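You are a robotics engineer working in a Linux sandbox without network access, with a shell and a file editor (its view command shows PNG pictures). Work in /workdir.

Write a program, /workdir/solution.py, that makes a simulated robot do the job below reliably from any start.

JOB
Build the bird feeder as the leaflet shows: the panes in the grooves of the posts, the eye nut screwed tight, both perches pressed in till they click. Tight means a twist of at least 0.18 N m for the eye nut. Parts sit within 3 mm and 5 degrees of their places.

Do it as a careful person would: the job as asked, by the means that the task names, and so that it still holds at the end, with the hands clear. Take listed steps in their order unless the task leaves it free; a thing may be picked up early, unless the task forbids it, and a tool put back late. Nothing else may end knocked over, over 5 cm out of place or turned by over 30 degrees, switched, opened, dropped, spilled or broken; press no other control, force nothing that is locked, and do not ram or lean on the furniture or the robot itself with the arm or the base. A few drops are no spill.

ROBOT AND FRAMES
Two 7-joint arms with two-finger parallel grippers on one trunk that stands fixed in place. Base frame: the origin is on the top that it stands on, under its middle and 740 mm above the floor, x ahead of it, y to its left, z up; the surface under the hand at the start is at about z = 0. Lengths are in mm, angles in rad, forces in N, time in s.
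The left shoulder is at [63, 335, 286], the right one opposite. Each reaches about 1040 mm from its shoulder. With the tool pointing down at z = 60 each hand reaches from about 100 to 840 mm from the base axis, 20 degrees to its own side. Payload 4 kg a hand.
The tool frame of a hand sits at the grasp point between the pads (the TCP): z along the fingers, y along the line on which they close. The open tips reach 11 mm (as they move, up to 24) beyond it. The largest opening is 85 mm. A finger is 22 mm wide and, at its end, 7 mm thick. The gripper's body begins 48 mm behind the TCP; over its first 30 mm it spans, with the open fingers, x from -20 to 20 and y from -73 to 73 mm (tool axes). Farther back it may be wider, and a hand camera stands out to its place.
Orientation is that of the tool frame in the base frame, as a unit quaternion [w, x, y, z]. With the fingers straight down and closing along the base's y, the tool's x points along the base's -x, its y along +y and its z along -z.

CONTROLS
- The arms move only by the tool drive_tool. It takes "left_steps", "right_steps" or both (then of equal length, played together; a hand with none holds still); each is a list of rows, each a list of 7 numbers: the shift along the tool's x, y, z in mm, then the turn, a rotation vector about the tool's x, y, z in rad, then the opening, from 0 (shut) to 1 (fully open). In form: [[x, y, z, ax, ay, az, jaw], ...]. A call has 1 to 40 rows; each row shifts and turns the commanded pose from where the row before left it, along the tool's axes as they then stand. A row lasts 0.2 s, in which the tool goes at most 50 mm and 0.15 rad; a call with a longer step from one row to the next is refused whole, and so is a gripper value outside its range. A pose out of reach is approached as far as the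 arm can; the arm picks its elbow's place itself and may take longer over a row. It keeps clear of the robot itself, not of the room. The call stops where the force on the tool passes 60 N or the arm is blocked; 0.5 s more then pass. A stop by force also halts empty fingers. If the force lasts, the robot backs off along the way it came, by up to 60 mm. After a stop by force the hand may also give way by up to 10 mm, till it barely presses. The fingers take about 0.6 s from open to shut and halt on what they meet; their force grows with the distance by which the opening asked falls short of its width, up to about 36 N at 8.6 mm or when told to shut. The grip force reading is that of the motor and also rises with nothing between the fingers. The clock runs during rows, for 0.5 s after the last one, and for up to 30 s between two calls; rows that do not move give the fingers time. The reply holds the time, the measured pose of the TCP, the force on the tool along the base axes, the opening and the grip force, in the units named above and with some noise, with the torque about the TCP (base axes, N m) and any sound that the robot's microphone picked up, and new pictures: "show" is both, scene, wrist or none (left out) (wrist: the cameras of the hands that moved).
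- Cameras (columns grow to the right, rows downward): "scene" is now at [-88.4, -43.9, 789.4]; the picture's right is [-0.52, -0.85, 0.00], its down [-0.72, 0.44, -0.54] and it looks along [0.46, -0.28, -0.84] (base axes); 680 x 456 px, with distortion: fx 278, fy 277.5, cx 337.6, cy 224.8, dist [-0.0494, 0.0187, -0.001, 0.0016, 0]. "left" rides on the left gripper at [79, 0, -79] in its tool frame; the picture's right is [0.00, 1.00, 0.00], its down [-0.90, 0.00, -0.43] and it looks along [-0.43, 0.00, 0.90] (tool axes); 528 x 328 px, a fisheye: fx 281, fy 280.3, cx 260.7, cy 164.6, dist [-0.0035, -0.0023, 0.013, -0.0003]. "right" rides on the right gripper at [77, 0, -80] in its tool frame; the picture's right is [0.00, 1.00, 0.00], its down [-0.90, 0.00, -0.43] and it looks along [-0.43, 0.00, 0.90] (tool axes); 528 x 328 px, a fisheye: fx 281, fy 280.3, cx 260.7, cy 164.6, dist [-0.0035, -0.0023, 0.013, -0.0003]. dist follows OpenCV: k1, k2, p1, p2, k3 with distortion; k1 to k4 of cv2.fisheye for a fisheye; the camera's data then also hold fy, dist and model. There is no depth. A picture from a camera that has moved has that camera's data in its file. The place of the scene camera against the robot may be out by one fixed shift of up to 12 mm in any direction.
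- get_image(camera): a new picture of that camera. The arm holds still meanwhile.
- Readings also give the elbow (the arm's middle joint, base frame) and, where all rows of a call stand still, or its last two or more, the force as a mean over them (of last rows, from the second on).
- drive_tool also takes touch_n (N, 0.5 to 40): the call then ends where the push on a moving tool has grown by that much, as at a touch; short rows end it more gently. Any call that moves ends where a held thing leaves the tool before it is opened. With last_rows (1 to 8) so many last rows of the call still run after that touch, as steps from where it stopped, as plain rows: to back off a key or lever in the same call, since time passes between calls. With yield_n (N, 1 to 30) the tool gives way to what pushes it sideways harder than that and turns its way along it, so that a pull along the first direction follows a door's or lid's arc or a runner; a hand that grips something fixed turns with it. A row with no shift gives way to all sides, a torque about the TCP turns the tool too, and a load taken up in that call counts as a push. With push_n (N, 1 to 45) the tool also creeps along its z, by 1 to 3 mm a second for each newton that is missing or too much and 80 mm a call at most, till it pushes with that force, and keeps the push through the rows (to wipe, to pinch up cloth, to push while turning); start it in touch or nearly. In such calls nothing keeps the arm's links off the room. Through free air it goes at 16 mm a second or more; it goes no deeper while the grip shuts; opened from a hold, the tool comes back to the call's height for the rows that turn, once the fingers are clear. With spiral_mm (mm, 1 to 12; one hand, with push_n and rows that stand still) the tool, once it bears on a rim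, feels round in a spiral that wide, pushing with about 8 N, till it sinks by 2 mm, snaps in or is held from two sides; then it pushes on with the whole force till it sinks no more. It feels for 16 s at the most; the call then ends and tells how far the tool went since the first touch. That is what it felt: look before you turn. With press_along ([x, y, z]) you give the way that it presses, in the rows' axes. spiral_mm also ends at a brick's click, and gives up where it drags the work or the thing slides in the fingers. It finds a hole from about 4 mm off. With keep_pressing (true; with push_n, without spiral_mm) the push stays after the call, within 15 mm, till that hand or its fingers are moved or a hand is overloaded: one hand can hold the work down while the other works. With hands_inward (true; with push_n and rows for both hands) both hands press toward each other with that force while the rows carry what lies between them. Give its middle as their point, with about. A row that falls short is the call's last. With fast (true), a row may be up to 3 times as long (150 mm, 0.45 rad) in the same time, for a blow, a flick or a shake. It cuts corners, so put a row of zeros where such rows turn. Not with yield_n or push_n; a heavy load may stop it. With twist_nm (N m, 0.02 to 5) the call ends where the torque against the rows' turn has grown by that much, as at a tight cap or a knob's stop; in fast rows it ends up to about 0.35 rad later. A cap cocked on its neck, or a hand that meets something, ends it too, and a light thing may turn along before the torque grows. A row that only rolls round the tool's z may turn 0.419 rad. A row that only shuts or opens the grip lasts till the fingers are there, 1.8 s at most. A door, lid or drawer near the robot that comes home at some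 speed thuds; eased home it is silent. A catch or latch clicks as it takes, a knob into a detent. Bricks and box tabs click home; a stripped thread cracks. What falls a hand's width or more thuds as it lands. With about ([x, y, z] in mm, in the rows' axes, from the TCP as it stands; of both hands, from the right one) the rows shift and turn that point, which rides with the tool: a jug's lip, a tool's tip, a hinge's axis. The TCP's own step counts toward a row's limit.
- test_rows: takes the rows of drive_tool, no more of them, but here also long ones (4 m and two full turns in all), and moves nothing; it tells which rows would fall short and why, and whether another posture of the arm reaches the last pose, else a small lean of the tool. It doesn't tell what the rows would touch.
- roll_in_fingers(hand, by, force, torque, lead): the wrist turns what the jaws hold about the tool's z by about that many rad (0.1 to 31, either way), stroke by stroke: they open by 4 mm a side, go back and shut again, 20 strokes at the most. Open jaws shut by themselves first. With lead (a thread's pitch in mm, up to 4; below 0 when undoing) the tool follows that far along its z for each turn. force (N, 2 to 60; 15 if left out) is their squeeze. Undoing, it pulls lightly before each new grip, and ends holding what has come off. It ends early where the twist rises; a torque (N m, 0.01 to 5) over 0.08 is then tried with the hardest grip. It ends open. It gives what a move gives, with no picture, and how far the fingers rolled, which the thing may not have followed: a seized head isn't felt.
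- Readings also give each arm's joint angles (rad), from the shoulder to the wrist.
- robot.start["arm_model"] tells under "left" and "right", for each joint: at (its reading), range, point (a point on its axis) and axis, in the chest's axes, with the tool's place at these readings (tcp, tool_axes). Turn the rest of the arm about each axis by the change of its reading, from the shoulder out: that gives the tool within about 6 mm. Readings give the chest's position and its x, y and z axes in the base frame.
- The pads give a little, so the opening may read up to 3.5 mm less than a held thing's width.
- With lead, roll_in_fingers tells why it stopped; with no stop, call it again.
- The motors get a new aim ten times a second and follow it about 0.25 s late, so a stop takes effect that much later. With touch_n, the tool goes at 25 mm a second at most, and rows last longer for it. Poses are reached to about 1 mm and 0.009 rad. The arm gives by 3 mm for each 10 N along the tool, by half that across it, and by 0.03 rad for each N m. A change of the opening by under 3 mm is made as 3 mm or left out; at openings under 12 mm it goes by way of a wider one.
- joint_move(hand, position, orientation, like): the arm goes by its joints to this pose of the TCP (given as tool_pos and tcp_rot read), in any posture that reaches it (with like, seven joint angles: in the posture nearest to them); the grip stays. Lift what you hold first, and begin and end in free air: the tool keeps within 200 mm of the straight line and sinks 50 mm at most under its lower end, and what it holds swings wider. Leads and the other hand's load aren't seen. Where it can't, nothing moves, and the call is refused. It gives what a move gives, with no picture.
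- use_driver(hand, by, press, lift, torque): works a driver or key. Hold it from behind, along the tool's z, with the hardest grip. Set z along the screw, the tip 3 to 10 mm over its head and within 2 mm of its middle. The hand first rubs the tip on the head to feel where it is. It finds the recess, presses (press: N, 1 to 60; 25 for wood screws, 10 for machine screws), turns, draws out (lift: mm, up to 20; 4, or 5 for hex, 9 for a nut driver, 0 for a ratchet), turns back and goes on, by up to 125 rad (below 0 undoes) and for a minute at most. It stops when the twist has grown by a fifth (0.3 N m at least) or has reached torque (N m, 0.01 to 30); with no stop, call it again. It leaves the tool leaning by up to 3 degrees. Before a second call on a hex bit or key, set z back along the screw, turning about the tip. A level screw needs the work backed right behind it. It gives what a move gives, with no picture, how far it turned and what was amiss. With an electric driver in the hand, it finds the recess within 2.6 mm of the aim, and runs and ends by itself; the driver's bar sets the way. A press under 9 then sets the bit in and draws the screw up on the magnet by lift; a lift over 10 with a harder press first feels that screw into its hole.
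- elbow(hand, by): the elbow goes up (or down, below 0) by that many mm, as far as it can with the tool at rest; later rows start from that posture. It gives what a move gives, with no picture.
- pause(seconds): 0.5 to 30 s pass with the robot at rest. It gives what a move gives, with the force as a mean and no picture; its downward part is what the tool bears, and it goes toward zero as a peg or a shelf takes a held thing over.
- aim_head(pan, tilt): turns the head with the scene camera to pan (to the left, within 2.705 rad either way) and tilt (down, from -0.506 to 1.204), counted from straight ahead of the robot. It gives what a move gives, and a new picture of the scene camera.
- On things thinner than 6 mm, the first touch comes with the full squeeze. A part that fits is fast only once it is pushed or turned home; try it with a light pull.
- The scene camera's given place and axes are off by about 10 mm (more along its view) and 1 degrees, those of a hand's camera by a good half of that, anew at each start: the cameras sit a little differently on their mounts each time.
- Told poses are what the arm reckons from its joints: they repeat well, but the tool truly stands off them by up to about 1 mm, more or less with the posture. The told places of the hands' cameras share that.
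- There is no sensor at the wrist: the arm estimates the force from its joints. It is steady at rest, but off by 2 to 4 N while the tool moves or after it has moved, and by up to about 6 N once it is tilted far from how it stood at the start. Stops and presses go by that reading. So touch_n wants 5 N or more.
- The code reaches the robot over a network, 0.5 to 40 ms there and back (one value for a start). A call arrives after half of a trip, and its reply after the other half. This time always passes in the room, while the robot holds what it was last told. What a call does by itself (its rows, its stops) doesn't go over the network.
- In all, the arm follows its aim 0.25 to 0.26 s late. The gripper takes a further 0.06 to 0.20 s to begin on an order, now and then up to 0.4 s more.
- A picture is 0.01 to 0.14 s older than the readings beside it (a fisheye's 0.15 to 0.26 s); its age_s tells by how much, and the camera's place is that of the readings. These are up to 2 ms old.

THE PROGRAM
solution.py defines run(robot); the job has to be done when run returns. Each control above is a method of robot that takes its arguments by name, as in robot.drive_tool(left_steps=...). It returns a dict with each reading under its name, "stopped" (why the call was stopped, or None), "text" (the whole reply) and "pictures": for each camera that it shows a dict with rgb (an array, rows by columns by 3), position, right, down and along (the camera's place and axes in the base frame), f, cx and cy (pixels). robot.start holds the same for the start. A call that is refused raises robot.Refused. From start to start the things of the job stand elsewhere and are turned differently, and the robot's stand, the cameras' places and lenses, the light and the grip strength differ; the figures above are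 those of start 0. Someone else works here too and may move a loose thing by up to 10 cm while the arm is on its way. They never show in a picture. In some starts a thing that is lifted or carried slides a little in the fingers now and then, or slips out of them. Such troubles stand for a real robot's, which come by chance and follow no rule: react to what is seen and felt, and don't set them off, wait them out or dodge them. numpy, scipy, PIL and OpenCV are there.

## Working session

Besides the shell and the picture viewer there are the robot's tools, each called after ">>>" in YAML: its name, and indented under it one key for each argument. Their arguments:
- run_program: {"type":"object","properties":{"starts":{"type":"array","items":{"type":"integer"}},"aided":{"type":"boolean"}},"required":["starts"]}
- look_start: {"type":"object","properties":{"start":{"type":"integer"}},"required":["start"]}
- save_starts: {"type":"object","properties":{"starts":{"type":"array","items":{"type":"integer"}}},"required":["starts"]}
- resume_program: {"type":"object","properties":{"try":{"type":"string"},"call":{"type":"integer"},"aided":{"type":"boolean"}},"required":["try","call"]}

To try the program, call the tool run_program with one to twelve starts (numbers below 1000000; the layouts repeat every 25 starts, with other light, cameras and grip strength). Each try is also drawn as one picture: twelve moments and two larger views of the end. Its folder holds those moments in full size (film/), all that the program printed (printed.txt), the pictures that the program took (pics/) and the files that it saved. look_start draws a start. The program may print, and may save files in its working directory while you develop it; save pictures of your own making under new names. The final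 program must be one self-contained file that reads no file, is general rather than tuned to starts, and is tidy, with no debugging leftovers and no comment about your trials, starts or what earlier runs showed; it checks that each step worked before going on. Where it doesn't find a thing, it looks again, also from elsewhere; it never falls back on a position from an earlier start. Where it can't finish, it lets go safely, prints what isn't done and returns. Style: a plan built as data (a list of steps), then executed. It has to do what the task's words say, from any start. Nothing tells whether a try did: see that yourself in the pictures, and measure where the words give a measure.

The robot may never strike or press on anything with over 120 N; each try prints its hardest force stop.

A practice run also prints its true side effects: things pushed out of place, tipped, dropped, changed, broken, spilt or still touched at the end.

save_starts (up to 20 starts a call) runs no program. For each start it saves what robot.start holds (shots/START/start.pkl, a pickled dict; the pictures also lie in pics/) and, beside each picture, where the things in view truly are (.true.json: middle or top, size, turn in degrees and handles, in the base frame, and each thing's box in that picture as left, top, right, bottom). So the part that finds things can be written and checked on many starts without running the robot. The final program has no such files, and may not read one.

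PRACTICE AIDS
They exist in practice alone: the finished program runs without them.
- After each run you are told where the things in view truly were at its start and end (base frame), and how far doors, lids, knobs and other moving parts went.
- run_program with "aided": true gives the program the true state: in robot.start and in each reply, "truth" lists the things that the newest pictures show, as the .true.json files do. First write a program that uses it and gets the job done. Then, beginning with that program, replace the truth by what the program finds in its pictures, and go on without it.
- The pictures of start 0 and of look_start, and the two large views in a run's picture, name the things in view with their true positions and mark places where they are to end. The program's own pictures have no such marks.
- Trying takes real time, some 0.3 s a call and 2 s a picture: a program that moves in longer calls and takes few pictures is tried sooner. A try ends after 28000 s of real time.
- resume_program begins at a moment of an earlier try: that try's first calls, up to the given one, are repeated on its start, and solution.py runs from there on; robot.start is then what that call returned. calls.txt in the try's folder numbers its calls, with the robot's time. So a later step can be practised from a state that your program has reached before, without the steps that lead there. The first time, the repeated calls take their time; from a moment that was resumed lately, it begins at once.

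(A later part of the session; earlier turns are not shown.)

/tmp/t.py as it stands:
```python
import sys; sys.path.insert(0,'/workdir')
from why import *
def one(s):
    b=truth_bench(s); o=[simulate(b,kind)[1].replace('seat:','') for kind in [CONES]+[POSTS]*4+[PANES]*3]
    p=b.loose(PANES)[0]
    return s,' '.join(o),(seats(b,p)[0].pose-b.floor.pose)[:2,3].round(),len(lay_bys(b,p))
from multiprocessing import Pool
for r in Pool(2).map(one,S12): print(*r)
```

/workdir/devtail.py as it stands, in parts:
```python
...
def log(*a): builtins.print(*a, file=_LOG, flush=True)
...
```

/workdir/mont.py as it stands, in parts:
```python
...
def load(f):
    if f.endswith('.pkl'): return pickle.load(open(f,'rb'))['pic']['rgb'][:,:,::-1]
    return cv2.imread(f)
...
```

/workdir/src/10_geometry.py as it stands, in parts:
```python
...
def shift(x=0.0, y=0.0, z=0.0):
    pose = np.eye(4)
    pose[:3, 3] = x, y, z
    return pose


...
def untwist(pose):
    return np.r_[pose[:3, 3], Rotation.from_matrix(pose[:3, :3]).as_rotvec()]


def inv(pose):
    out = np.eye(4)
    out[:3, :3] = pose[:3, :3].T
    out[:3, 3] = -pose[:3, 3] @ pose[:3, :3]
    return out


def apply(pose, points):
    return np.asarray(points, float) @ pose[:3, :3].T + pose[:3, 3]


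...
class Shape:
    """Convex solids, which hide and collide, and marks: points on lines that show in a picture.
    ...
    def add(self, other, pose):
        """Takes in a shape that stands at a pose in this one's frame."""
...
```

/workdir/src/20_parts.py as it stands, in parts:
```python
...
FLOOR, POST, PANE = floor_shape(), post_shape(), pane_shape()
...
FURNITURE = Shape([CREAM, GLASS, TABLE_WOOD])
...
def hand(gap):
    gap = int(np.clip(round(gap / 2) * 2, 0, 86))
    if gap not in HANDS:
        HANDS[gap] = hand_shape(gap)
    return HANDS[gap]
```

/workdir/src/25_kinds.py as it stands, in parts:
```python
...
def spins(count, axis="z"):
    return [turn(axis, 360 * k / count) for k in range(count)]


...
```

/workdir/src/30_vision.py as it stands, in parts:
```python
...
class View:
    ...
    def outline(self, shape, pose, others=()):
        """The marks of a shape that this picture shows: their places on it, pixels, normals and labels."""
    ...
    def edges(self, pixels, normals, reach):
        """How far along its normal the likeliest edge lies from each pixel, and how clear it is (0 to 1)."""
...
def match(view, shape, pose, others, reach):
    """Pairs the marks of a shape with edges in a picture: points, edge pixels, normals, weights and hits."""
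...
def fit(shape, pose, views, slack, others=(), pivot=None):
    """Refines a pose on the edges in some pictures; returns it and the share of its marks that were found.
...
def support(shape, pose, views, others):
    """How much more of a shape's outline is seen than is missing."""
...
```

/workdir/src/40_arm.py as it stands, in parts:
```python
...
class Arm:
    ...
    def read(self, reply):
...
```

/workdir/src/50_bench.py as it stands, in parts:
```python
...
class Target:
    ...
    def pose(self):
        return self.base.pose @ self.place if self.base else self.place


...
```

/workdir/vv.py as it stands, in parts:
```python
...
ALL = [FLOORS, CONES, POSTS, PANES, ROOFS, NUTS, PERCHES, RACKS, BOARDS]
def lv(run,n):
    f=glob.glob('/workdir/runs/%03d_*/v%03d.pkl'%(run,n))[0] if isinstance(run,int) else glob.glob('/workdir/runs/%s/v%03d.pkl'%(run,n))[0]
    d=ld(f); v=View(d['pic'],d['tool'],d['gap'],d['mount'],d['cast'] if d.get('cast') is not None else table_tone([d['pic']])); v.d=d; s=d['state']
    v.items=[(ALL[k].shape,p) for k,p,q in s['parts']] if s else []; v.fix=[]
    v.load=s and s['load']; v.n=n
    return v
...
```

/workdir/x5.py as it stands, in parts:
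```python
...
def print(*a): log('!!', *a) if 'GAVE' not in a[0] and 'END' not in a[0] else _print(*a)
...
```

```bash
cd /workdir && cat src/30_vision.py; cat devstate.py; cat vv.py
```

```text
# ---------------------------------------------------------------- pictures

TABLE, ROOM = -1, -2        # what shows where no known thing does


def tones_of(rgb):
    return np.log((rgb[..., ::2] + 4.0) / (rgb[..., 1:2] + 4.0))


def likeness(tones, colours):
    """How likely these tones are on a thing of these colours."""
    return sum(np.exp(-0.5 * np.sum((tones - (red, blue)) ** 2, axis=-1) / scatter ** 2) / scatter ** 2
               for red, blue, scatter in colours)


def table_tone(pictures):
    """The tone of the wooden table in some pictures, which tells the camera's colour cast."""
    tones = np.vstack([tones_of(cv2.GaussianBlur(picture["rgb"], (0, 0), 1.5)[::3, ::3]).reshape(-1, 2)
                       for picture in pictures])
    tone = np.array([0.33, -0.52])
    for scatter in np.linspace(0.07, 0.03, 12):
        tone = np.average(tones, 0, likeness(tones, [(*tone, scatter)]) + 1e-12)
    return tone


class View:
    """A picture of a hand's fisheye camera. The mount holds the error of the camera's told place."""

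    def __init__(self, picture, tool, gap, mount, cast):
        self.rgb = np.asarray(picture["rgb"], np.float32)
        self.smooth = cv2.GaussianBlur(self.rgb, (0, 0), 0.6)
        self.tones = tones_of(cv2.GaussianBlur(self.rgb, (0, 0), 0.9)) - cast
        self.tones[np.all(self.smooth[..., :2] > (247, 232), axis=2)] = BURNT_OUT[:2]
        self.told = shift(*picture["position"])
        axes = np.array([picture[key] for key in ("right", "down", "along")]).T
        self.told[:3, :3] = Rotation.from_matrix(axes).as_matrix()
        self.focal = np.array([picture["f"], picture["fy"]])
        self.centre = np.array([picture["cx"], picture["cy"]])
        self.lens = np.array(picture["dist"])
        self.size = np.array(self.rgb.shape[1::-1])
        self.tool, self.gap, self.mount = tool, gap, mount

    @property
    def camera(self):
        return self.told @ twist(self.mount)

    def _spread(self, angle):
        k, a = self.lens, angle ** 2
        return 1 + a * (k[0] + a * (k[1] + a * (k[2] + a * k[3])))

    def project(self, points, camera=None):
        local = apply(inv(self.camera if camera is None else camera), points)
        off = np.hypot(local[..., 0], local[..., 1]) + 1e-9
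        angle = np.arctan2(off, local[..., 2])
        return local[..., :2] * (angle * self._spread(angle) / off)[..., None] * self.focal + self.centre

    def rays(self, pixels):
        flat = (np.asarray(pixels, float) - self.centre) / self.focal
        seen = np.linalg.norm(flat, axis=-1) + 1e-9
        angle = seen
        for _ in range(6):
            angle = seen / self._spread(angle)
        local = np.concatenate([flat * (np.sin(angle) / seen)[..., None], np.cos(angle)[..., None]], axis=-1)
        return local @ self.camera[:3, :3].T

    def inside(self, pixels, margin=4):
        return np.all((pixels > margin) & (pixels < self.size - 1 - margin), axis=-1)

    def hidden(self, points, others):
        eye = self.camera[:3, 3]
        out = np.zeros(len(points), bool)
        for shape, pose, grow in [(fingers(self.gap), self.tool, 1.0)] + [(*other, 0.5) for other in others]:
            back = inv(pose)
            out |= shape.hides(apply(back, eye), apply(back, points), grow)
        return out

    def compare(self, pixels, shape, others):
        """For some pixels: how far off the known things are, which of their faces shows, and how much
        rather (0 to 1) the colour is that of the shape than theirs. The room and the leaflet may have any colour."""
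        rays, eye = self.rays(pixels), self.camera[:3, 3]
        columns, rows = pixels.round().astype(int).T
        tones = self.tones[rows, columns]
        past_table = eye[0] - eye[2] * rays[:, 0] / rays[:, 2].clip(None, -1e-3) > TABLE_EDGE
        depth, face, its = np.full(len(rays), 1e4), np.where(past_table, ROOM, TABLE), likeness(tones, shape.colours)
        theirs = likeness(tones, [TABLE_WOOD]) + 1.7 * its * past_table
        for number, (other, pose) in enumerate([(fingers(self.gap), self.tool), *others]):
            far, faces = other.cast(apply(inv(pose), eye), rays @ pose[:3, :3])
            front = far < depth
            depth[front], face[front] = far[front], faces[front] + 10000 * number
            theirs[front] = likeness(tones[front], other.colours) + 2 * its[front] * (other is FURNITURE)
        return depth, face, its / (its + theirs + 3.0)

    def colouring(self, shape, pose, others):
        """How well the colours bear a shape out, at each point of its core that this picture shows."""
        points = apply(pose, some(shape.core, 150))
        pixels = self.project(points)
        points, pixels = points[self.inside(pixels)], pixels[self.inside(pixels)]
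        depth, _, colour = self.compare(pixels, shape, others)
        return colour[np.linalg.norm(points - self.camera[:3, 3], axis=1) < depth]

    def outline(self, shape, pose, others=()):
        """The marks of a shape that this picture shows: their places on it, pixels, normals and labels."""
        eye = apply(inv(pose), self.camera[:3, 3])
        points, tangents, radii, tapers, labels = np.split(shape.marks, [3, 6, 7, 8], axis=1)
        ahead = np.sum((eye - points) * tangents, axis=1, keepdims=True)
        sight = eye - points - ahead * tangents
        lean = (np.abs(radii) - tapers * ahead) / (np.linalg.norm(sight, axis=1, keepdims=True) + 1e-9)
        outward = np.sign(radii) * unit(np.cross(tangents, sight)) * np.sqrt((1 - lean ** 2).clip(0)) + unit(sight) * lean
        points, tangents = points + np.abs(radii) * outward, unit(tangents - tapers * outward)
        pixels = self.project(apply(pose, points))
        run = self.project(apply(pose, points + 0.1 * tangents)) - pixels
        scale = 0.1 * self.focal[0] / np.linalg.norm(points - eye, axis=1)
        keep = self.inside(pixels) & (np.linalg.norm(run, axis=1) > 0.12 * scale) & (np.abs(lean[:, 0]) < 1)
        keep[keep] = ~shape.hides(eye, points[keep], -0.12)
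        keep[keep] = ~self.hidden(apply(pose, points[keep]), others)
        return points[keep], pixels[keep], unit(run[keep])[:, ::-1] * (1, -1), labels[keep, 0]

    def slopes(self, pixels, normals, reach):
        """How fast the colour changes along the normals, at half-pixel steps: the steps, slopes and their peaks."""
        steps = np.arange(-reach - 1.0, reach + 1.01, 0.5)
        line = pixels[:, None] + steps[:, None] * normals[:, None]
        sideways = normals[:, None, ::-1] * (1, -1)
        colours = sum(cv2.remap(self.smooth, (line + side * sideways).astype(np.float32), None, cv2.INTER_CUBIC,
                                borderMode=cv2.BORDER_REPLICATE) for side in (-1, 0, 1)) / 3
        slope = np.linalg.norm(colours[:, 2:] - colours[:, :-2], axis=2)
        return steps[2:-2], slope, (slope[:, 1:-1] >= slope[:, :-2]) & (slope[:, 1:-1] > slope[:, 2:])

    def edges(self, pixels, normals, reach):
        """How far along its normal the likeliest edge lies from each pixel, and how clear it is (0 to 1)."""
        steps, slope, peaks = self.slopes(pixels, normals, reach)
        merit = np.sqrt(slope[:, 1:-1]) * peaks * np.exp(-0.5 * (steps / (0.7 * reach)) ** 2)
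        rows, best = np.arange(len(pixels)), merit.argmax(1)
        a, b, c = (slope[rows, best + k] for k in range(3))
        offset = steps[best] + 0.25 * ((c - a) / np.maximum(2 * b - a - c, 1e-6)).clip(-1, 1)
        return offset, clearness(b) * (merit.max(1) > 0)


def clearness(slope):
    return ((slope - 3.0) / 12.0).clip(0, 1)


FINGERS = {}


def fingers(gap):
    """The part of the hand that its own camera sees."""
    whole = hand(gap)
    if whole not in FINGERS:
        FINGERS[whole] = Shape()
        FINGERS[whole].solids, FINGERS[whole].balls = whole.solids[:9], whole.balls[:9]
    return FINGERS[whole]


def crowding(pixels, normals, labels):
    """For each mark, the distance across to the nearest other line that runs beside it."""
    room = np.full(len(pixels), 9.0)
    i, j = cKDTree(pixels).query_pairs(12.0, output_type="ndarray").T
    beside = (labels[i] != labels[j]) & (np.abs(np.sum(normals[i] * normals[j], axis=1)) > 0.95)
    i, j = i[beside], j[beside]
    across = np.abs(np.sum((pixels[i] - pixels[j]) * normals[i], axis=1))
    apart = across > 0.15
    np.minimum.at(room, np.r_[i[apart], j[apart]], np.r_[across[apart], across[apart]])
    return room


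def weights_of(pixels, normals, labels):
    """Marks count for less on a long line, and where another line runs close beside them."""
    apart = ((crowding(pixels, normals, labels) - 1.0) / 2.5).clip(0.3, 1)
    return apart * (1 + np.bincount(labels.astype(int))[labels.astype(int)] / 6.0) ** -0.5


def match(view, shape, pose, others, reach):
    """Pairs the marks of a shape with edges in a picture: points, edge pixels, normals, weights and hits."""
    points, pixels, normals, labels = view.outline(shape, pose, others)
    if not len(points):
        return points, pixels, normals, np.zeros(0), np.zeros(0)
    offset, clear = view.edges(pixels, normals, reach)
    return (points, pixels + offset[:, None] * normals, normals, clear * weights_of(pixels, normals, labels),
            (np.abs(offset) < 1.0) * (clear > 0.15))


SCATTER = np.random.default_rng(0).standard_normal((1500, 6)) * np.linspace(0, 1.3, 1500)[:, None] ** 0.3


def sweep(shape, pivot, rest, views, slack, others, reach=24):
    """The step about the pivot that lays the most marks on edges, found by trying many at once."""
    rates, profiles = [], []
    for view in views:
        points, pixels, normals, labels = view.outline(shape, pivot @ rest, others)
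        if len(points):
            moved = [view.project(apply(pivot @ twist(step) @ rest, points)) for step in np.diag(slack / 50)]
            rates.append(50 * np.sum((np.array(moved) - pixels) * normals, axis=2))
            _, slope, peaks = view.slopes(pixels, normals, reach)
            profiles.append(np.sqrt(slope[:, 1:-1].clip(4, 60) - 4) / 6 * peaks * weights_of(pixels, normals, labels)[:, None])
    if not rates:
        return np.zeros(6)
    rates, profiles = np.hstack(rates), np.vstack(profiles).astype(np.float32)
    rows = np.arange(len(profiles))
    best = np.zeros((1, 6))
    for spread, blur, keep in ((1.0, 3.0, 6), (0.3, 2.0, 3), (0.1, 1.4, 1)):
        soft = cv2.filter2D(profiles, -1, np.exp(-0.5 * (np.arange(-8, 9) / blur) ** 2)[None]).clip(None, profiles.max())
        soft -= soft.mean(1, keepdims=True)
        soft[:, [0, -1]] = 0
        trials = np.vstack([best, np.resize(best, SCATTER.shape) + spread * SCATTER])
        columns = (2 * (trials @ rates + reach)).round().clip(0, 4 * reach).astype(int)
        merit = soft[rows, columns].sum(1) - 0.15 * np.sum(trials ** 2, axis=1)
        best = trials[np.argsort(-merit)[:keep]]
    return best[0] * slack


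def solve(residuals, start, slack, softness):
    """Robust least squares about zero; slack is how far each unknown may be expected from it."""
    x = start.copy()
    for _ in range(3):
        r = residuals(x)
        steps = np.diag(slack.clip(None, 1.0) * 1e-3)
        jacobian = np.array([(residuals(x + step)[0] - r[0]) / step.sum() for step in steps]).T
        weight = r[1] ** 2 / (1 + (r[0] / softness) ** 2) / 0.4 ** 2
        normal = jacobian.T @ (jacobian * weight[:, None]) + np.diag(slack ** -2.0)
        x = x - np.linalg.solve(normal, jacobian.T @ (weight * r[0]) + x / slack ** 2)
    return x


def spread(slack):
    return np.r_[slack[:3], np.radians(slack[3:])] + 1e-4


def misses(pairs, pose, mount=None):
    """How far the marks of a shape at this pose lie from the edges that they were paired with, and their weights."""
    offs = [np.sum((view.project(apply(pose, points), None if mount is None else view.told @ twist(mount)) - edges)
                   * normals, axis=1) for view, points, edges, normals, _, _ in pairs]
    return np.concatenate(offs), np.concatenate([pair[4] for pair in pairs])


def share_found(pairs):
    found = np.concatenate([pair[5] for pair in pairs])
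    return found.sum() / max(len(found), 12)


def fit(shape, pose, views, slack, others=(), pivot=None):
    """Refines a pose on the edges in some pictures; returns it and the share of its marks that were found.

    The slack (mm, then degrees) holds along the axes of the pivot, a pose that is the shape's own if left out.
    """
    pivot = pose if pivot is None else pivot
    rest, slack = inv(pivot) @ pose, spread(slack)
    step = sweep(shape, pivot, rest, views, slack, others)
    for reach in (2.5, 1.5, 1.5):
        pairs = [(view, *match(view, shape, pivot @ twist(step) @ rest, others, reach)) for view in views]
        step = solve(lambda x: misses(pairs, pivot @ twist(x) @ rest), step, slack, 0.3 * reach)
    return pivot @ twist(step) @ rest, share_found(pairs)


def fit_mount(shape, pose, views, slack, others, seen):
    """As fit, but it also mends the mount that the views share, in place. Each view has seen the shape at some pose."""
    mount = views[0].mount
    seen = [fit(shape, where, [view], (2, 2, 3, 0.5, 0.5, 1), others)[0] for view, where in zip(views, seen)]
    step, slack = np.r_[np.zeros(6), mount], np.r_[spread(slack), 8, 8, 8, 0.012, 0.012, 0.012]
    for reach, softness in ((1.5, 8.0), (3.0, 1.0), (2.0, 0.6), (1.5, 0.45)):
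        pairs = [(view, *match(view, shape, where, others, reach)) for view, where in zip(views, seen)]
        step = solve(lambda x: misses(pairs, pose @ twist(x), x[6:]), step, slack, softness)
        mount[:] = step[6:]
        seen = [pose @ twist(step)] * len(views)
    return seen[0], share_found(pairs)


def colour_share(shape, pose, views, others):
    """About 1 where the colours show the shape, 0.5 where it is of a colour with what is behind it, 0 where not."""
    colours = np.concatenate([view.colouring(shape, pose, others) for view in views])
    return colours.sum() / max(len(colours), 5)


def support(shape, pose, views, others):
    """How much more of a shape's outline is seen than is missing."""
    total = 0.0
    for view in views:
        _, pixels, normals, labels = view.outline(shape, pose, others)
        if len(pixels):
            offset, clear = view.edges(pixels, normals, 1.5)
            total += np.sum((np.sqrt(clear) * np.exp(-offset ** 2) - 0.5) * weights_of(pixels, normals, labels))
    return total
ALL = [FLOORS, CONES, POSTS, PANES, ROOFS, NUTS, PERCHES, RACKS, BOARDS]
def state(b):
    b.things(); ix = lambda p: None if p is None else b.parts.index(p); cp = lambda x: None if x is None else x.copy(); t = b.target
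    return dict(parts=[(ALL.index(p.kind), p.pose.copy(), cp(p.seat)) for p in b.parts if not p.lost], all=[(p.pose.copy(), p.lost, cp(p.seat), cp(p.home)) for p in b.parts],
                load=ix(b.load), in_hand=b.in_hand, unchecked=ix(b.unchecked), side=b.arm.side, grip=b.grip and (b.grip.pose, b.grip.width, b.grip.opening, b.grip.feel, b.grip.rough), target=t and (ix(t.base), t.place, t.entry, t.short),
                arms=[(a.mount.copy(), a.cast, a.opening, a.aim, a.landings, a.pose, a.gap) for a in (b.right, b.left)], fast=[p.fast for p in b.parts], sounds=list(b.sounds), calls=DEV['calls'], n=DEV['n'], step=DEV['step'])
def restore(b, s):
    for p, q in zip(b.parts, s['all']): p.pose, p.lost, p.seat, p.home = q
    at = lambda i: None if i is None else b.parts[i]
    for p, f in zip(b.parts, s.get('fast', ())): p.fast = f
    b.arm = getattr(b, s.get('side', 'right')); b.sounds[:] = s.get('sounds', [])
    b.load, b.in_hand, b.unchecked = at(s['load']), s['in_hand'], at(s['unchecked'])
    b.grip = s['grip'] and Grip(*s['grip']); b.target = s['target'] and Target(at(s['target'][0]), *s['target'][1:])
    for a, q in zip((b.right, b.left), s['arms']):
        a.mount[:], a.cast, a.opening, a.aim, a.landings, a.pose, a.gap = q
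        if a.cast is not None: a.first_pictures = [None] * 3
from dev import *
ALL = [FLOORS, CONES, POSTS, PANES, ROOFS, NUTS, PERCHES, RACKS, BOARDS]
def lv(run,n):
    f=glob.glob('/workdir/runs/%03d_*/v%03d.pkl'%(run,n))[0] if isinstance(run,int) else glob.glob('/workdir/runs/%s/v%03d.pkl'%(run,n))[0]
    d=ld(f); v=View(d['pic'],d['tool'],d['gap'],d['mount'],d['cast'] if d.get('cast') is not None else table_tone([d['pic']])); v.d=d; s=d['state']
    v.items=[(ALL[k].shape,p) for k,p,q in s['parts']] if s else []; v.fix=[]
    v.load=s and s['load']; v.n=n
    return v
def raw(v,sc=1,label=True):
    im=cv2.resize(v.rgb[:,:,::-1].clip(0,255).astype(np.uint8),None,fx=sc,fy=sc,interpolation=cv2.INTER_CUBIC)
    if label: cv2.putText(im,str(v.n),(4,14),0,0.5,(0,255,255),1)
    return im
if __name__=='__main__':
    run=sys.argv[1]; run=int(run) if run.isdigit() else run; sc=float(sys.argv[2]); ims=[]
    for a in sys.argv[3:]:
        v=lv(run,int(a.rstrip('o')))
        ims.append(show(v,v.items+v.fix,sc,crop=False) if a.endswith('o') else raw(v,sc))
    sheet(ims)
```

```bash
cd /workdir && cat dev.py | head -60; sed -n '/^def post_shape/,/^def /p' src/20_parts.py; ls runs; nproc
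```

```text
import glob,pickle,os,sys,time
_src=''.join(open(f).read() for f in sorted(glob.glob('/workdir/src/[1-8]*.py')))
exec(compile(_src,'SRC','exec'))
np.set_printoptions(precision=2,suppress=True,linewidth=170)
def ld(f): return pickle.load(open(f,'rb'))
def oldview(f,mount):
    d=ld(f); T=shift(*d['p']); T[:3,:3]=d['R']; return View(d['pic'],T,d['gap'],mount)
def show(view,items,sc=3,crop=True,reach=1.5,pad=12):
    im=cv2.resize(view.rgb[:,:,::-1].clip(0,255).astype(np.uint8),None,fx=sc,fy=sc,interpolation=cv2.INTER_CUBIC); al=[]
    for i,(sh,po) in enumerate(items):
        P,px,n,l=view.outline(sh,po,items[:i]+items[i+1:])
        if not len(px): continue
        off,cl=view.edges(px,n,reach); al.append(px)
        for p,o,c in zip(px,off,cl):
            cv2.circle(im,tuple(int(round(a*16)) for a in (p+.5)*sc-.5),20,(0,255,0) if abs(o)<.5 and c>.15 else (0,255,255) if abs(o)<1.2 and c>.15 else (255,0,255),-1,cv2.LINE_AA,4)
    if crop and al:
        a=np.vstack(al); lo=((a.min(0)-pad).clip(0)*sc).astype(int); hi=((a.max(0)+pad)*sc).astype(int); im=im[lo[1]:hi[1],lo[0]:hi[0]]
    return im
def sheet(ims,out='/workdir/v/a.png',W=1600):
    rows=[];cur=[]
    for im in ims:
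        if cur and sum(i.shape[1] for i in cur)+im.shape[1]>W: rows.append(cur);cur=[]
        cur.append(im[:,:W])
    rows.append(cur)
    R=[]
    for r in rows:
        h=max(i.shape[0] for i in r); x=np.hstack([np.pad(i,((0,h-i.shape[0]),(0,0),(0,0))) for i in r]); R.append(x)
    w=max(x.shape[1] for x in R)
    cv2.imwrite(out,np.vstack([np.pad(x,((0,0),(0,w-x.shape[1]),(0,0))) for x in R]))
def ps(T): return '%s rpy %s'%(T[:3,3].round(2),Rotation.from_matrix(T[:3,:3]).as_euler('xyz',degrees=True).round(2))
def post_shape():
    """The foot of the tenon is the origin; the grooves face +x and +y."""
    shape = Shape([RED_WOOD], 3.0)
    h, g, deep, sill = POST_HALF, GROOVE_HALF, POST_HALF - GROOVE_DEPTH, TENON + SILL
    shape.solid(square(h, TENON), square(h, POST_LENGTH)).solid(square(4, 0), square(TENON_HALF, 3), square(TENON_HALF, TENON + 1))
    outline = [(-h, -h), (h, -h), (h, -g), (deep, -g), (deep, g), (h, g),
               (h, h), (g, h), (g, deep), (-g, deep), (-g, h), (-h, h)]
    shape.loop(np.array([(x, y, POST_LENGTH) for x, y in outline])).loop(square(h, TENON)).loop(square(TENON_HALF, 3))
    for x, y in outline:
        if h in (abs(x), abs(y)):
            shape.line((x, y, TENON if abs(x) == abs(y) else sill), (x, y, POST_LENGTH))
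    return shape.line((h, -g, sill), (h, g, sill)).line((-g, h, sill), (g, h, sill))


def pane_shape():
002_start1
004_start0
005_start0
006_start0
007_start0
008_start0
009_start0
010_start1
010_start2
010_start3
011_start2
012_start10
012_start13
012_start17
012_start20
012_start22
012_start24
012_start3
012_start4
012_start5
012_start6
012_start7
012_start8
013_start0
014_start4
014_start5
015_start6
015_start8
016_start8
017_start8
018_start3
018_start7
019_start3
019_start7
020_start0
020_start1
020_start2
020_start4
021_start2
022_start1
022_start7
023_start1
023_start7
024_start3
025_start4
025_start5
026_start34
026_start36
027_start1
028_start1
029_start1
030_start1
031_start1
032_start1
033_start104
033_start112
033_start114
033_start124
2
```

```bash
cd /workdir && cat > t22.py <<'EOF'
# twin margins of posts in the saved inspect / close views
from vv import *
import re
def cases():
    for d in sorted(glob.glob('runs/02[235]_*')+glob.glob('runs/033_*')):
        if not os.path.exists(d+'/log.txt'): continue
        L=open(d+'/log.txt').read().split('\n')
        for i,l in enumerate(L):
            m=re.match(r'\s+seen post v(\[[^\]]*\])',l)
            if m and i+1<len(L): yield d[5:],eval(m.group(1)),('inspect' if 'inspected' in L[i+1] else 'close' if 'gripped' in L[i+1] else 'other'),l
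if __name__=='__main__':
  for run,ns,what,l in cases():
    if what!=sys.argv[1]: continue
    vs=[lv(run,n) for n in ns]; s=vs[-1].d['state']
    pos=np.array([float(x) for x in re.search(r'-> \[([^\]]*)\]',l).group(1).split()])
    items=vs[-1].items; k=min((j for j,(sh,p) in enumerate(items) if sh is POST),key=lambda j:np.linalg.norm(items[j][1][:3,3]-pos))
    others=items[:k]+items[k+1:]+[(FURNITURE,np.eye(4))]; pose=items[k][1]
    if len(vs)>1 and vs[1].d['side']=='left':
        sh=Shape(); fl=[p for s_,p in items if s_ is FLOOR][0]; sh.add(FLOOR,np.eye(4)); oo=[]
        for kk,p,q in s['parts']:
            if q is not None: sh.add(ALL[kk].shape,q)
        seen,share=fit(sh,fl,[vs[1]],(2,2,2,.3,.3,.3),[(hand(vs[0].gap),vs[0].tool)],pivot=shift(*apply(fl,(0,0,70))))
        vs[1].mount=untwist(inv(vs[1].told)@fl@inv(seen)@vs[1].camera)
    mid=(POST.low+POST.high)/2; out=[]
    for tw in spins(4):
        p,sh=fit(POST,pose@tw,vs,(1,1,1.5,.5,.5,4),others,shift(*apply(pose,mid)))
        out.append([support(POST,p,[v],others) for v in vs])
    out=np.array(out); print(run,ns,(out[0]-out[1:]).T.round(1).tolist(),'sum',(out[0]-out[1:]).sum(1).round(1), 'abs',out[0].round(1))
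EOF
OMP_NUM_THREADS=1 python3 t22.py inspect
```

```text
022_start1 [25] [[12.0, 12.9, 0.8]] sum [12.  12.9  0.8] abs [18.8]
022_start1 [30] [[-3.9, 6.7, 10.3]] sum [-3.9  6.7 10.3] abs [17.2]
022_start1 [33] [[10.8, 13.4, 5.0]] sum [10.8 13.4  5. ] abs [25.4]
022_start1 [37] [[7.5, 7.8, -0.4]] sum [ 7.5  7.8 -0.4] abs [14.9]
022_start7 [24] [[8.2, 8.7, -0.2]] sum [ 8.2  8.7 -0.2] abs [17.1]
022_start7 [27] [[-2.0, 9.6, 11.9]] sum [-2.   9.6 11.9] abs [17.2]
022_start7 [30] [[8.5, 7.9, -0.8]] sum [ 8.5  7.9 -0.8] abs [21.1]
022_start7 [33] [[9.1, 8.0, 0.9]] sum [9.1 8.  0.9] abs [11.7]
023_start1 [23, 24] [[10.7, 12.7, 1.9], [4.3, 8.6, 4.5]] sum [15.  21.3  6.5] abs [19.4 13.6]
023_start1 [28, 29] [[-3.2, 8.2, 11.3], [5.3, 9.2, 4.3]] sum [ 2.1 17.4 15.6] abs [19.8 19.5]
023_start1 [33, 34] [[8.6, 10.8, 2.6], [3.9, 6.8, 3.1]] sum [12.5 17.5  5.6] abs [22.9 14.7]
023_start1 [38, 39] [[7.3, 7.9, 0.2], [8.0, 16.3, 7.4]] sum [15.3 24.2  7.6] abs [13.2 21.7]
023_start7 [29, 30] [[8.9, 10.1, 0.2], [-2.5, 0.2, 2.5]] sum [ 6.5 10.3  2.8] abs [15.4 11.1]
023_start7 [34, 35] [[-1.8, 10.3, 11.4], [6.2, 8.1, 1.9]] sum [ 4.3 18.4 13.3] abs [18.3 19.5]
023_start7 [39, 40] [[6.3, 6.4, 0.4], [5.0, 5.3, 0.4]] sum [11.3 11.7  0.8] abs [19.9 14.7]
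023_start7 [44, 45] [[8.8, 9.7, 2.8], [3.0, 10.9, 5.2]] sum [11.8 20.6  8.1] abs [12.5 13.9]
025_start4 [23, 24] [[8.8, 11.5, 3.1], [4.6, 12.9, 7.9]] sum [13.4 24.4 11. ] abs [22.4 11.9]
025_start4 [38, 39] [[1.7, 14.3, 12.6], [3.6, 11.0, 7.5]] sum [ 5.4 25.4 20.1] abs [27.7 11.4]
025_start4 [43, 44] [[6.0, 10.0, 4.0], [3.4, 1.4, -2.3]] sum [ 9.4 11.3  1.7] abs [22.8 16.2]
025_start4 [55, 56] [[8.3, 12.1, 3.6], [-0.6, 7.3, 7.4]] sum [ 7.6 19.4 11. ] abs [23.6 10.5]
025_start5 [30, 31] [[11.2, 15.7, 4.3], [5.8, 10.7, 4.9]] sum [16.9 26.3  9.2] abs [20.1  6.7]
025_start5 [35, 36] [[-1.5, 10.9, 12.6], [4.8, 9.1, 4.6]] sum [ 3.2 19.9 17.2] abs [21.7  6.6]
025_start5 [40, 41] [[8.1, 11.3, 4.6], [3.0, 5.9, 2.4]] sum [11.1 17.2  7. ] abs [16.1  6.4]
025_start5 [45, 46] [[6.0, 6.9, 2.0], [4.4, 8.9, 7.3]] sum [10.4 15.9  9.3] abs [16.5 14.5]
033_start104 [25, 26] [[8.8, 10.7, 1.0], [7.0, 15.3, 7.3]] sum [15.8 26.   8.3] abs [18.3 10.1]
033_start104 [30, 31] [[-3.9, 7.6, 12.0], [3.1, 10.2, 7.3]] sum [-0.7 17.8 19.3] abs [21.4 12.8]
033_start104 [35, 36] [[5.5, 3.9, -0.5], [2.2, -0.6, -3.4]] sum [ 7.7  3.3 -3.9] abs [20.3 10.6]
033_start104 [46, 47] [[8.5, 11.2, 4.1], [2.9, 9.8, 7.4]] sum [11.4 21.  11.5] abs [14.8 12.3]
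033_start112 [44, 45] [[8.5, 10.9, 2.0], [6.6, 10.7, 4.0]] sum [15.1 21.6  6.1] abs [23.6 12.3]
033_start112 [49, 50] [[-1.5, 10.5, 11.2], [5.0, 11.1, 6.8]] sum [ 3.4 21.6 18.1] abs [21.1 18.9]
033_start112 [54, 55] [[3.6, 7.0, 1.4], [-0.6, -2.0, -5.4]] sum [ 3.  5. -4.] abs [22.7 14.1]
033_start112 [59, 60] [[7.7, 12.6, 7.4], [6.4, 13.2, 4.3]] sum [14.  25.8 11.7] abs [15.9 19. ]
033_start114 [23, 24] [[9.0, 9.3, 0.6], [3.3, 9.5, 5.6]] sum [12.3 18.8  6.2] abs [22.2  9.9]
033_start114 [28, 29] [[-1.4, 11.2, 11.8], [6.7, 10.2, 3.3]] sum [ 5.3 21.4 15.1] abs [22.4 16.4]
033_start114 [33, 34] [[7.1, 6.8, -0.0], [4.1, 12.1, 8.1]] sum [11.2 19.   8. ] abs [16.1 19.1]
033_start114 [38, 39] [[5.8, 10.0, 4.1], [-0.5, 2.1, 0.7]] sum [ 5.3 12.1  4.8] abs [15.3  8.3]
033_start124 [23, 24] [[9.9, 11.8, 2.4], [2.5, 10.1, 7.0]] sum [12.4 21.9  9.3] abs [21.9 15. ]
033_start124 [28, 29] [[-1.5, 9.7, 11.6], [8.3, 12.2, 4.3]] sum [ 6.7 21.9 15.9] abs [22.7 18.2]
033_start124 [33, 34] [[8.3, 7.4, -0.8], [0.8, 6.0, 5.4]] sum [ 9.1 13.4  4.5] abs [18.6 16.1]
033_start124 [38, 39] [[12.0, 16.6, 4.8], [-0.9, 3.9, 5.4]] sum [11.1 20.5 10.2] abs [23.8 10.6]
```

```bash
cd /workdir && OMP_NUM_THREADS=1 python3 t22.py close | cut -c1-80
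```

```text
022_start1 [23] [[9.1, 10.4, 1.1]] sum [ 9.1 10.4  1.1] abs [22.1]
022_start1 [28] [[1.5, 11.7, 10.0]] sum [ 1.5 11.7 10. ] abs [15.4]
022_start1 [31] [[9.8, 11.3, 1.6]] sum [ 9.8 11.3  1.6] abs [23.6]
022_start1 [34] [[9.4, 10.7, 1.2]] sum [ 9.4 10.7  1.2] abs [23.5]
022_start7 [22] [[10.3, 13.0, 2.8]] sum [10.3 13.   2.8] abs [22.1]
022_start7 [25] [[0.5, 8.0, 6.8]] sum [0.5 8.  6.8] abs [11.5]
022_start7 [28] [[9.3, 11.0, 1.4]] sum [ 9.3 11.   1.4] abs [22.2]
022_start7 [31] [[10.7, 11.4, 0.9]] sum [10.7 11.4  0.9] abs [19.4]
023_start1 [20] [[10.7, 11.8, 0.6]] sum [10.7 11.8  0.6] abs [22.6]
023_start1 [25] [[-0.7, 9.9, 9.2]] sum [-0.7  9.9  9.2] abs [17.2]
023_start1 [30] [[7.8, 9.8, 2.3]] sum [7.8 9.8 2.3] abs [22.1]
023_start1 [35] [[8.8, 10.6, 1.7]] sum [ 8.8 10.6  1.7] abs [22.3]
023_start7 [26] [[8.9, 11.4, 2.2]] sum [ 8.9 11.4  2.2] abs [22.9]
023_start7 [31] [[3.1, 14.1, 12.7]] sum [ 3.1 14.1 12.7] abs [15.]
023_start7 [36] [[10.0, 13.1, 2.5]] sum [10.  13.1  2.5] abs [23.3]
023_start7 [41] [[18.8, 16.6, -9.0]] sum [18.8 16.6 -9. ] abs [27.6]
025_start4 [20] [[10.6, 14.0, 3.5]] sum [10.6 14.   3.5] abs [24.3]
025_start4 [25] [[2.2, 13.1, 10.8]] sum [ 2.2 13.1 10.8] abs [19.5]
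025_start4 [35] [[3.0, 15.9, 13.1]] sum [ 3.  15.9 13.1] abs [25.5]
025_start4 [40] [[11.8, 14.6, 2.9]] sum [11.8 14.6  2.9] abs [25.6]
025_start4 [45] [[11.4, 13.7, 2.8]] sum [11.4 13.7  2.8] abs [25.1]
025_start4 [52] [[11.5, 13.8, 2.3]] sum [11.5 13.8  2.3] abs [27.]
025_start5 [27] [[11.2, 14.0, 2.9]] sum [11.2 14.   2.9] abs [24.2]
025_start5 [32] [[2.3, 13.5, 11.4]] sum [ 2.3 13.5 11.4] abs [23.7]
025_start5 [37] [[12.0, 14.2, 2.0]] sum [12.  14.2  2. ] abs [23.2]
025_start5 [42] [[10.9, 13.2, 2.5]] sum [10.9 13.2  2.5] abs [25.5]
033_start104 [22] [[5.2, 8.1, 2.8]] sum [5.2 8.1 2.8] abs [17.6]
033_start104 [27] [[3.3, 13.9, 9.3]] sum [ 3.3 13.9  9.3] abs [20.2]
033_start104 [32] [[9.6, 11.5, 2.3]] sum [ 9.6 11.5  2.3] abs [23.7]
033_start104 [43] [[8.9, 9.5, 2.5]] sum [8.9 9.5 2.5] abs [19.9]
033_start112 [41] [[8.4, 9.9, 0.9]] sum [8.4 9.9 0.9] abs [19.3]
033_start112 [46] [[2.2, 14.7, 13.0]] sum [ 2.2 14.7 13. ] abs [21.2]
033_start112 [51] [[9.4, 12.2, 4.9]] sum [ 9.4 12.2  4.9] abs [21.4]
033_start112 [56] [[8.2, 10.3, 4.0]] sum [ 8.2 10.3  4. ] abs [18.9]
033_start114 [20] [[12.7, 15.5, 4.8]] sum [12.7 15.5  4.8] abs [24.7]
033_start114 [25] [[2.4, 14.1, 12.2]] sum [ 2.4 14.1 12.2] abs [23.9]
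033_start114 [30] [[10.9, 13.8, 2.5]] sum [10.9 13.8  2.5] abs [21.9]
033_start114 [35] [[11.4, 14.7, 3.2]] sum [11.4 14.7  3.2] abs [24.6]
033_start124 [20] [[11.8, 14.2, 2.3]] sum [11.8 14.2  2.3] abs [27.]
033_start124 [25] [[1.8, 12.9, 11.0]] sum [ 1.8 12.9 11. ] abs [23.9]
033_start124 [30] [[13.2, 17.6, 4.9]] sum [13.2 17.6  4.9] abs [27.8]
033_start124 [35] [[9.9, 12.1, 2.2]] sum [ 9.9 12.1  2.2] abs [24.3]
```

```bash
cd /workdir && ls shots | tr '\n' ' '; python3 - <<'EOF'
import glob,json
for d in sorted(glob.glob('shots/*')):
    out={}
    for f in glob.glob(d+'/pics/*.true.json')+glob.glob(d+'/*.true.json'):
        j=json.load(open(f))
        j=j if isinstance(j,list) else j.get('things',j)
        for t in (j if isinstance(j,list) else j.values()):
            if isinstance(t,dict) and ('post' in t.get('name','') or 'board' in t.get('name','') or 'rack' in t.get('name','')): out[t['name']]=t.get('turn',t.get('yaw',t.get('turn_deg')))
    print(d,out)
EOF
grep -n "seen post" runs/023_start7/log.txt | cut -c1-150
```

```text
0 1 10 11 12 13 14 15 16 17 18 19 2 20 21 22 23 24 3 4 5 6 7 8 9 shots/0 {'grooved post': 5.0, 'cream parts board': 95.0}
shots/1 {'grooved post': 0.0, 'cream parts board': 87.0}
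shots/10 {'grooved post': 2.0, 'cream parts board': 92.0}
shots/11 {'grooved post': 2.0, 'cream parts board': 86.0}
shots/12 {'grooved post': 0.0, 'cream parts board': 90.0}
shots/13 {'grooved post': 0.0, 'cream parts board': 90.0}
shots/14 {'grooved post': 1.0, 'cream parts board': 91.0}
shots/15 {'grooved post': -2.0, 'cream parts board': 88.0}
shots/16 {'grooved post': -4.0, 'cream parts board': 86.0}
shots/17 {'grooved post': 0.0, 'cream parts board': 90.0}
shots/18 {'grooved post': -2.0, 'cream parts board': 88.0}
shots/19 {'grooved post': 0.0, 'cream parts board': 89.0}
shots/2 {'grooved post': -2.0, 'cream parts board': 91.0}
shots/20 {'grooved post': 0.0, 'cream parts board': 90.0}
shots/21 {'grooved post': 2.0, 'cream parts board': 92.0}
shots/22 {'grooved post': -1.0, 'cream parts board': 89.0}
shots/23 {'grooved post': -2.0, 'cream parts board': 90.0}
shots/24 {'grooved post': 1.0, 'cream parts board': 91.0}
shots/3 {'grooved post': -3.0, 'cream parts board': 87.0}
shots/4 {'grooved post': -1.0, 'cream parts board': 89.0}
shots/5 {'grooved post': -1.0, 'cream parts board': 88.0}
shots/6 {'grooved post': -2.0, 'cream parts board': 88.0}
shots/7 {'grooved post': 0.0, 'cream parts board': 90.0}
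shots/8 {'grooved post': 0.0, 'cream parts board': 84.0}
shots/9 {'grooved post': 0.0, 'cream parts board': 90.0}
6:   seen post v[8, 9, 10] 0.94 moved [ 110.22 -112.04   10.87] [ 0.  0. 89.] -> [ 635.22 -612.04   10.87] [ 0.  0. 89.]
7:   seen post v[8, 9, 10] 0.81 moved [110.02  82.8   10.71] [-0.2 -0.1 -0.7] -> [ 635.02 -417.2    10.71] [-0.2 -0.1 -0.7]
8:   seen post v[8, 9, 10] 0.89 moved [110.83 -47.38   9.92] [-0.4  0.1 89. ] -> [ 635.83 -547.38    9.92] [-0.2  0.3 89. ]
9:   seen post v[8, 9, 10] 0.87 moved [109.99  18.02  10.3 ] [  0.2   0.1 178.2] -> [ 634.99 -481.98   10.3 ] [  0.1  -0.1 178.2]
37:   seen post v[26] 0.96 moved [-0.84  0.09 -1.15] [0.2 0.4 0.9] -> [ 634.19 -417.1     9.56] [0.  0.2 0.2]
46:   seen post v[29, 30] 0.79 moved [-0.03 -0.2   0.26] [-0.2  0.  -0.6] -> [ 498.48 -187.65    2.28] [ -0.3  -0.  -84.9]
51:   seen post v[31] 0.84 moved [-0.04  0.02  0.21] [-0.   0.2  2.2] -> [ 635.04 -482.01   10.51] [   0.     0.  -179.6]
60:   seen post v[34, 35] 0.86 moved [-0.35  0.1   0.28] [-0.   0.1 -1. ] -> [ 590.5  -178.82    2.18] [  -0.1    0.1 -175.3]
65:   seen post v[36] 0.98 moved [-0.68  0.6  -0.46] [ 0.3 -0.2  1.7] -> [ 635.22 -548.05    9.46] [ 0.1  0.1 90.7]
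74:   seen post v[39, 40] 0.95 moved [ 0.11 -0.04  0.02] [-0.2  0.1 -2.4] -> [ 598.93 -270.8     1.72] [-0.   0.1 93. ]
79:   seen post v[41] 0.95 moved [-0.13  0.04 -0.09] [-0.1  0.1  0.6] -> [ 635.18 -612.17   10.78] [-0.   0.1 89.7]
88:   seen post v[44, 45] 0.80 moved [ 0.3  -0.04  0.38] [-0.1  0.   0.8] -> [ 507.7  -279.26    2.49] [-0.1  0.   6.1]
```

```bash
cd /workdir && cat > t23.py <<'EOF'
# twin margins of posts, same-pose comparisons, by several measures
from t22 import *
def support2(shape,pose,views,others):
    total=0
    for view in views:
        pts,pixels,normals,labels=view.outline(shape,pose,others)
        if len(pixels):
            offset,clear=view.edges(pixels,normals,1.5)
            room=np.full(len(pixels),9.0)
            i,j=cKDTree(pixels).query_pairs(12.0,output_type='ndarray').T
            across=np.abs(np.sum((pixels[i]-pixels[j])*normals[i],axis=1))
            dup=np.ones(len(pixels))
            b=(labels[i]!=labels[j])&(np.abs(np.sum(normals[i]*normals[j],axis=1))>0.95)&(np.linalg.norm(pts[i]-pts[j],axis=1)>0.1)
            along=np.abs(np.cross(pixels[i]-pixels[j],normals[i]))
            b&=(across>0.15)|(along<2.0)
            np.minimum.at(room,np.r_[i[b],j[b]],np.r_[across[b],across[b]])
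            w=((room-1.0)/2.0).clip(0,1)*(1+np.bincount(labels.astype(int))[labels.astype(int)]/6.0)**-0.5
            total+=np.sum((np.sqrt(clear)*np.exp(-offset**2)-0.5)*w)
    return total
for run,ns,what,l in cases():
    if what!=sys.argv[1] or 'none' in l: continue
    vs=[lv(run,n) for n in ns]; s=vs[-1].d['state']
    m=re.search(r'-> \[([^\]]*)\] \[([^\]]*)\]',l); pos,rpy=[np.array([float(x) for x in m.group(k).split()]) for k in (1,2)]
    if what=='other':
        if float(l.split(']')[1].split()[0])<.6: continue
        items=lv(run,ns[-1]+1).items
    else: items=vs[-1].items
    ks=[j for j,(sh,p) in enumerate(items) if sh is POST and np.linalg.norm(p[:3,3]-pos)<8]
    others=[it for j,it in enumerate(items) if j not in ks]+[(FURNITURE,np.eye(4))]
    pose=shift(*pos); pose[:3,:3]=Rotation.from_euler('xyz',rpy,degrees=True).as_matrix()
    if what!='other': pose=max((pose@t for t in spins(4)),key=lambda p:np.trace(p[:3,:3].T@items[ks[0]][1][:3,:3]))
    if len(vs)>1 and vs[1].d['side']=='left':
        sh=Shape(); fl=[p for s_,p in items if s_ is FLOOR][0]; sh.add(FLOOR,np.eye(4)); oo=[]
        for kk,p,q in s['parts']:
            if q is not None: sh.add(ALL[kk].shape,q)
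        seen,share=fit(sh,fl,[vs[1]],(2,2,2,.3,.3,.3),[(hand(vs[0].gap),vs[0].tool)],pivot=shift(*apply(fl,(0,0,70))))
        vs[1].mount=untwist(inv(vs[1].told)@fl@inv(seen)@vs[1].camera)
    o=[np.array([f(POST,pose@tw,vs,others) for tw in spins(4)]) for f in (support,support2)]
    print(run,ns,*[(x[0]-x[1:]).round(1) for x in o],'MIN',*[round((x[0]-x[1:]).min(),1) for x in o])
EOF
for w in other close inspect; do OMP_NUM_THREADS=1 python3 t23.py $w 2>/dev/null | awk '{print $(NF-1)"/"$NF}' | tr '\n' ' '; echo; done
```

```text
15.1/14.4 7.1/9.0 4.1/4.6 17.6/18.6 -0.5/-0.7 0.8/1.0 12.1/12.6 10.6/5.9 4.8/8.1 13.8/16.8 15.0/15.5 8.8/10.8 6.5/6.5 18.2/19.7 12.9/13.9 10.9/5.3 3.4/5.9 6.4/17.5 11.3/15.8 9.9/12.0 3.8/1.1 16.7/17.9 1.1/1.1 6.8/6.8 2.1/1.9 3.4/4.3 17.6/20.0 17.1/16.8 11.9/12.6 19.5/21.3 10.4/10.4 16.2/15.9 2.8/1.7 21.0/22.2 3.5/-5.3 5.9/12.9 10.2/11.2 15.8/15.8 4.3/2.7 18.6/20.2 10.5/13.5 17.3/18.0 8.6/7.7 19.9/21.5 9.2/11.8 0.8/-1.2 16.4/17.6 17.2/19.2 
1.3/0.9 1.3/1.5 2.0/2.1 2.4/2.6 2.3/2.3 0.9/0.9 1.6/1.9 2.0/3.8 0.9/0.6 -5.1/2.2 2.3/2.3 1.9/2.0 2.1/2.9 1.1/1.5 2.8/3.0 3.3/3.7 3.5/3.5 2.7/2.7 3.4/3.4 2.6/2.6 3.5/4.0 2.2/2.2 2.8/2.8 3.2/3.2 2.5/2.6 3.4/3.5 2.2/2.0 2.8/3.0 2.1/2.3 2.0/2.1 2.2/2.4 2.8/2.9 3.4/3.4 3.4/3.4 3.0/3.1 2.9/2.9 2.5/2.5 3.4/3.4 2.6/2.6 1.7/1.8 2.9/2.9 2.4/2.6 
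1.2/1.9 -3.7/-1.5 2.3/3.5 0.3/1.0 1.3/2.3 -1.7/-0.5 -0.2/0.7 3.2/3.4 6.7/7.8 2.5/6.8 6.0/9.1 7.9/10.6 4.5/5.4 4.8/7.0 0.7/3.3 10.0/10.5 10.4/8.1 5.8/7.7 2.1/3.7 7.6/8.2 9.9/10.7 3.1/5.3 6.4/6.5 10.0/9.6 6.8/5.4 0.4/3.5 -2.8/-0.5 10.4/9.8 6.7/6.6 3.2/5.3 3.1/6.4 11.2/11.9 8.3/8.7 6.3/8.7 8.0/10.2 5.2/4.8 9.6/9.5 6.8/9.4 4.5/6.7 10.2/10.6 
```

```bash
cd /workdir && sed -e 's/b&=(across>0.15)|(along<2.0)/b\&=(across>0.15)/' t23.py > /tmp/t23a.py && sed -e 's/&(np.linalg.norm(pts\[i\]-pts\[j\],axis=1)>0.1)//; s/(room-1.0)\/2.0/(room-1.0)\/2.5/' t23.py > /tmp/t23b.py && cp /tmp/t23a.py /tmp/t23b.py . && for t in a b; do for w in other close inspect; do OMP_NUM_THREADS=1 python3 t23$t.py $w 2>/dev/null | awk '{print $NF}' | sort -n | head -8| tr '\n' ' '; echo; done; done; OMP_NUM_THREADS=1 python3 t23b.py other 2>/dev/null | awk '$NF<1.5'; rm t23a.py t23b.py; grep -n "support(" src/*
```

```text
-1.2 -0.7 0.9 1.0 1.4 1.7 2.6 3.0 
-5.1 0.6 0.9 0.9 1.3 1.5 1.8 1.9 
-1.5 -0.5 -0.5 0.7 1.0 1.9 2.3 3.3 
-4.9 -0.7 -0.5 1.0 1.0 1.3 1.4 1.6 
0.6 0.9 0.9 1.5 1.5 1.8 1.9 2.0 
-3.5 -1.9 -1.1 -0.7 0.2 0.7 1.3 1.4 
022_start1 [26] [10.   9.5 -0.5] [ 9.6  9.  -0.7] MIN -0.5 -0.7
022_start1 [27] [ 0.8 10.   9.3] [ 1. 10.  9.] MIN 0.8 1.0
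025_start4 [8, 9, 10] [ 3.8 13.   9.1] [1.3 7.7 6.5] MIN 3.8 1.3
025_start4 [29, 30, 31] [8.9 9.8 1.1] [1.  2.3 1.4] MIN 1.1 1.0
025_start4 [46, 47, 48] [2.1 8.7 6.6] [1.9 3.3 1.4] MIN 2.1 1.4
033_start104 [37, 38, 39] [ 9.5 12.9  3.5] [ 7.5  2.5 -4.9] MIN 3.5 -4.9
033_start124 [8, 9, 10] [0.8 9.  8.2] [-0.5  7.9  8.4] MIN 0.8 -0.5
src/30_vision.py:275:def support(shape, pose, views, others):
src/35_search.py:154:        merits = [support(shape, pose, views, others) + margin * (number < 2) - 100 * (pose[2, 2] < -0.7)
src/55_looking.py:264:        pose, share = max(found, key=lambda each: support(POST, each[0], views, others))
src/60_handling.py:254:    merits = [support(shape, pose, views, others) - 0.2 * apart(part.kind, pose, part.pose) - (number > 0)
```

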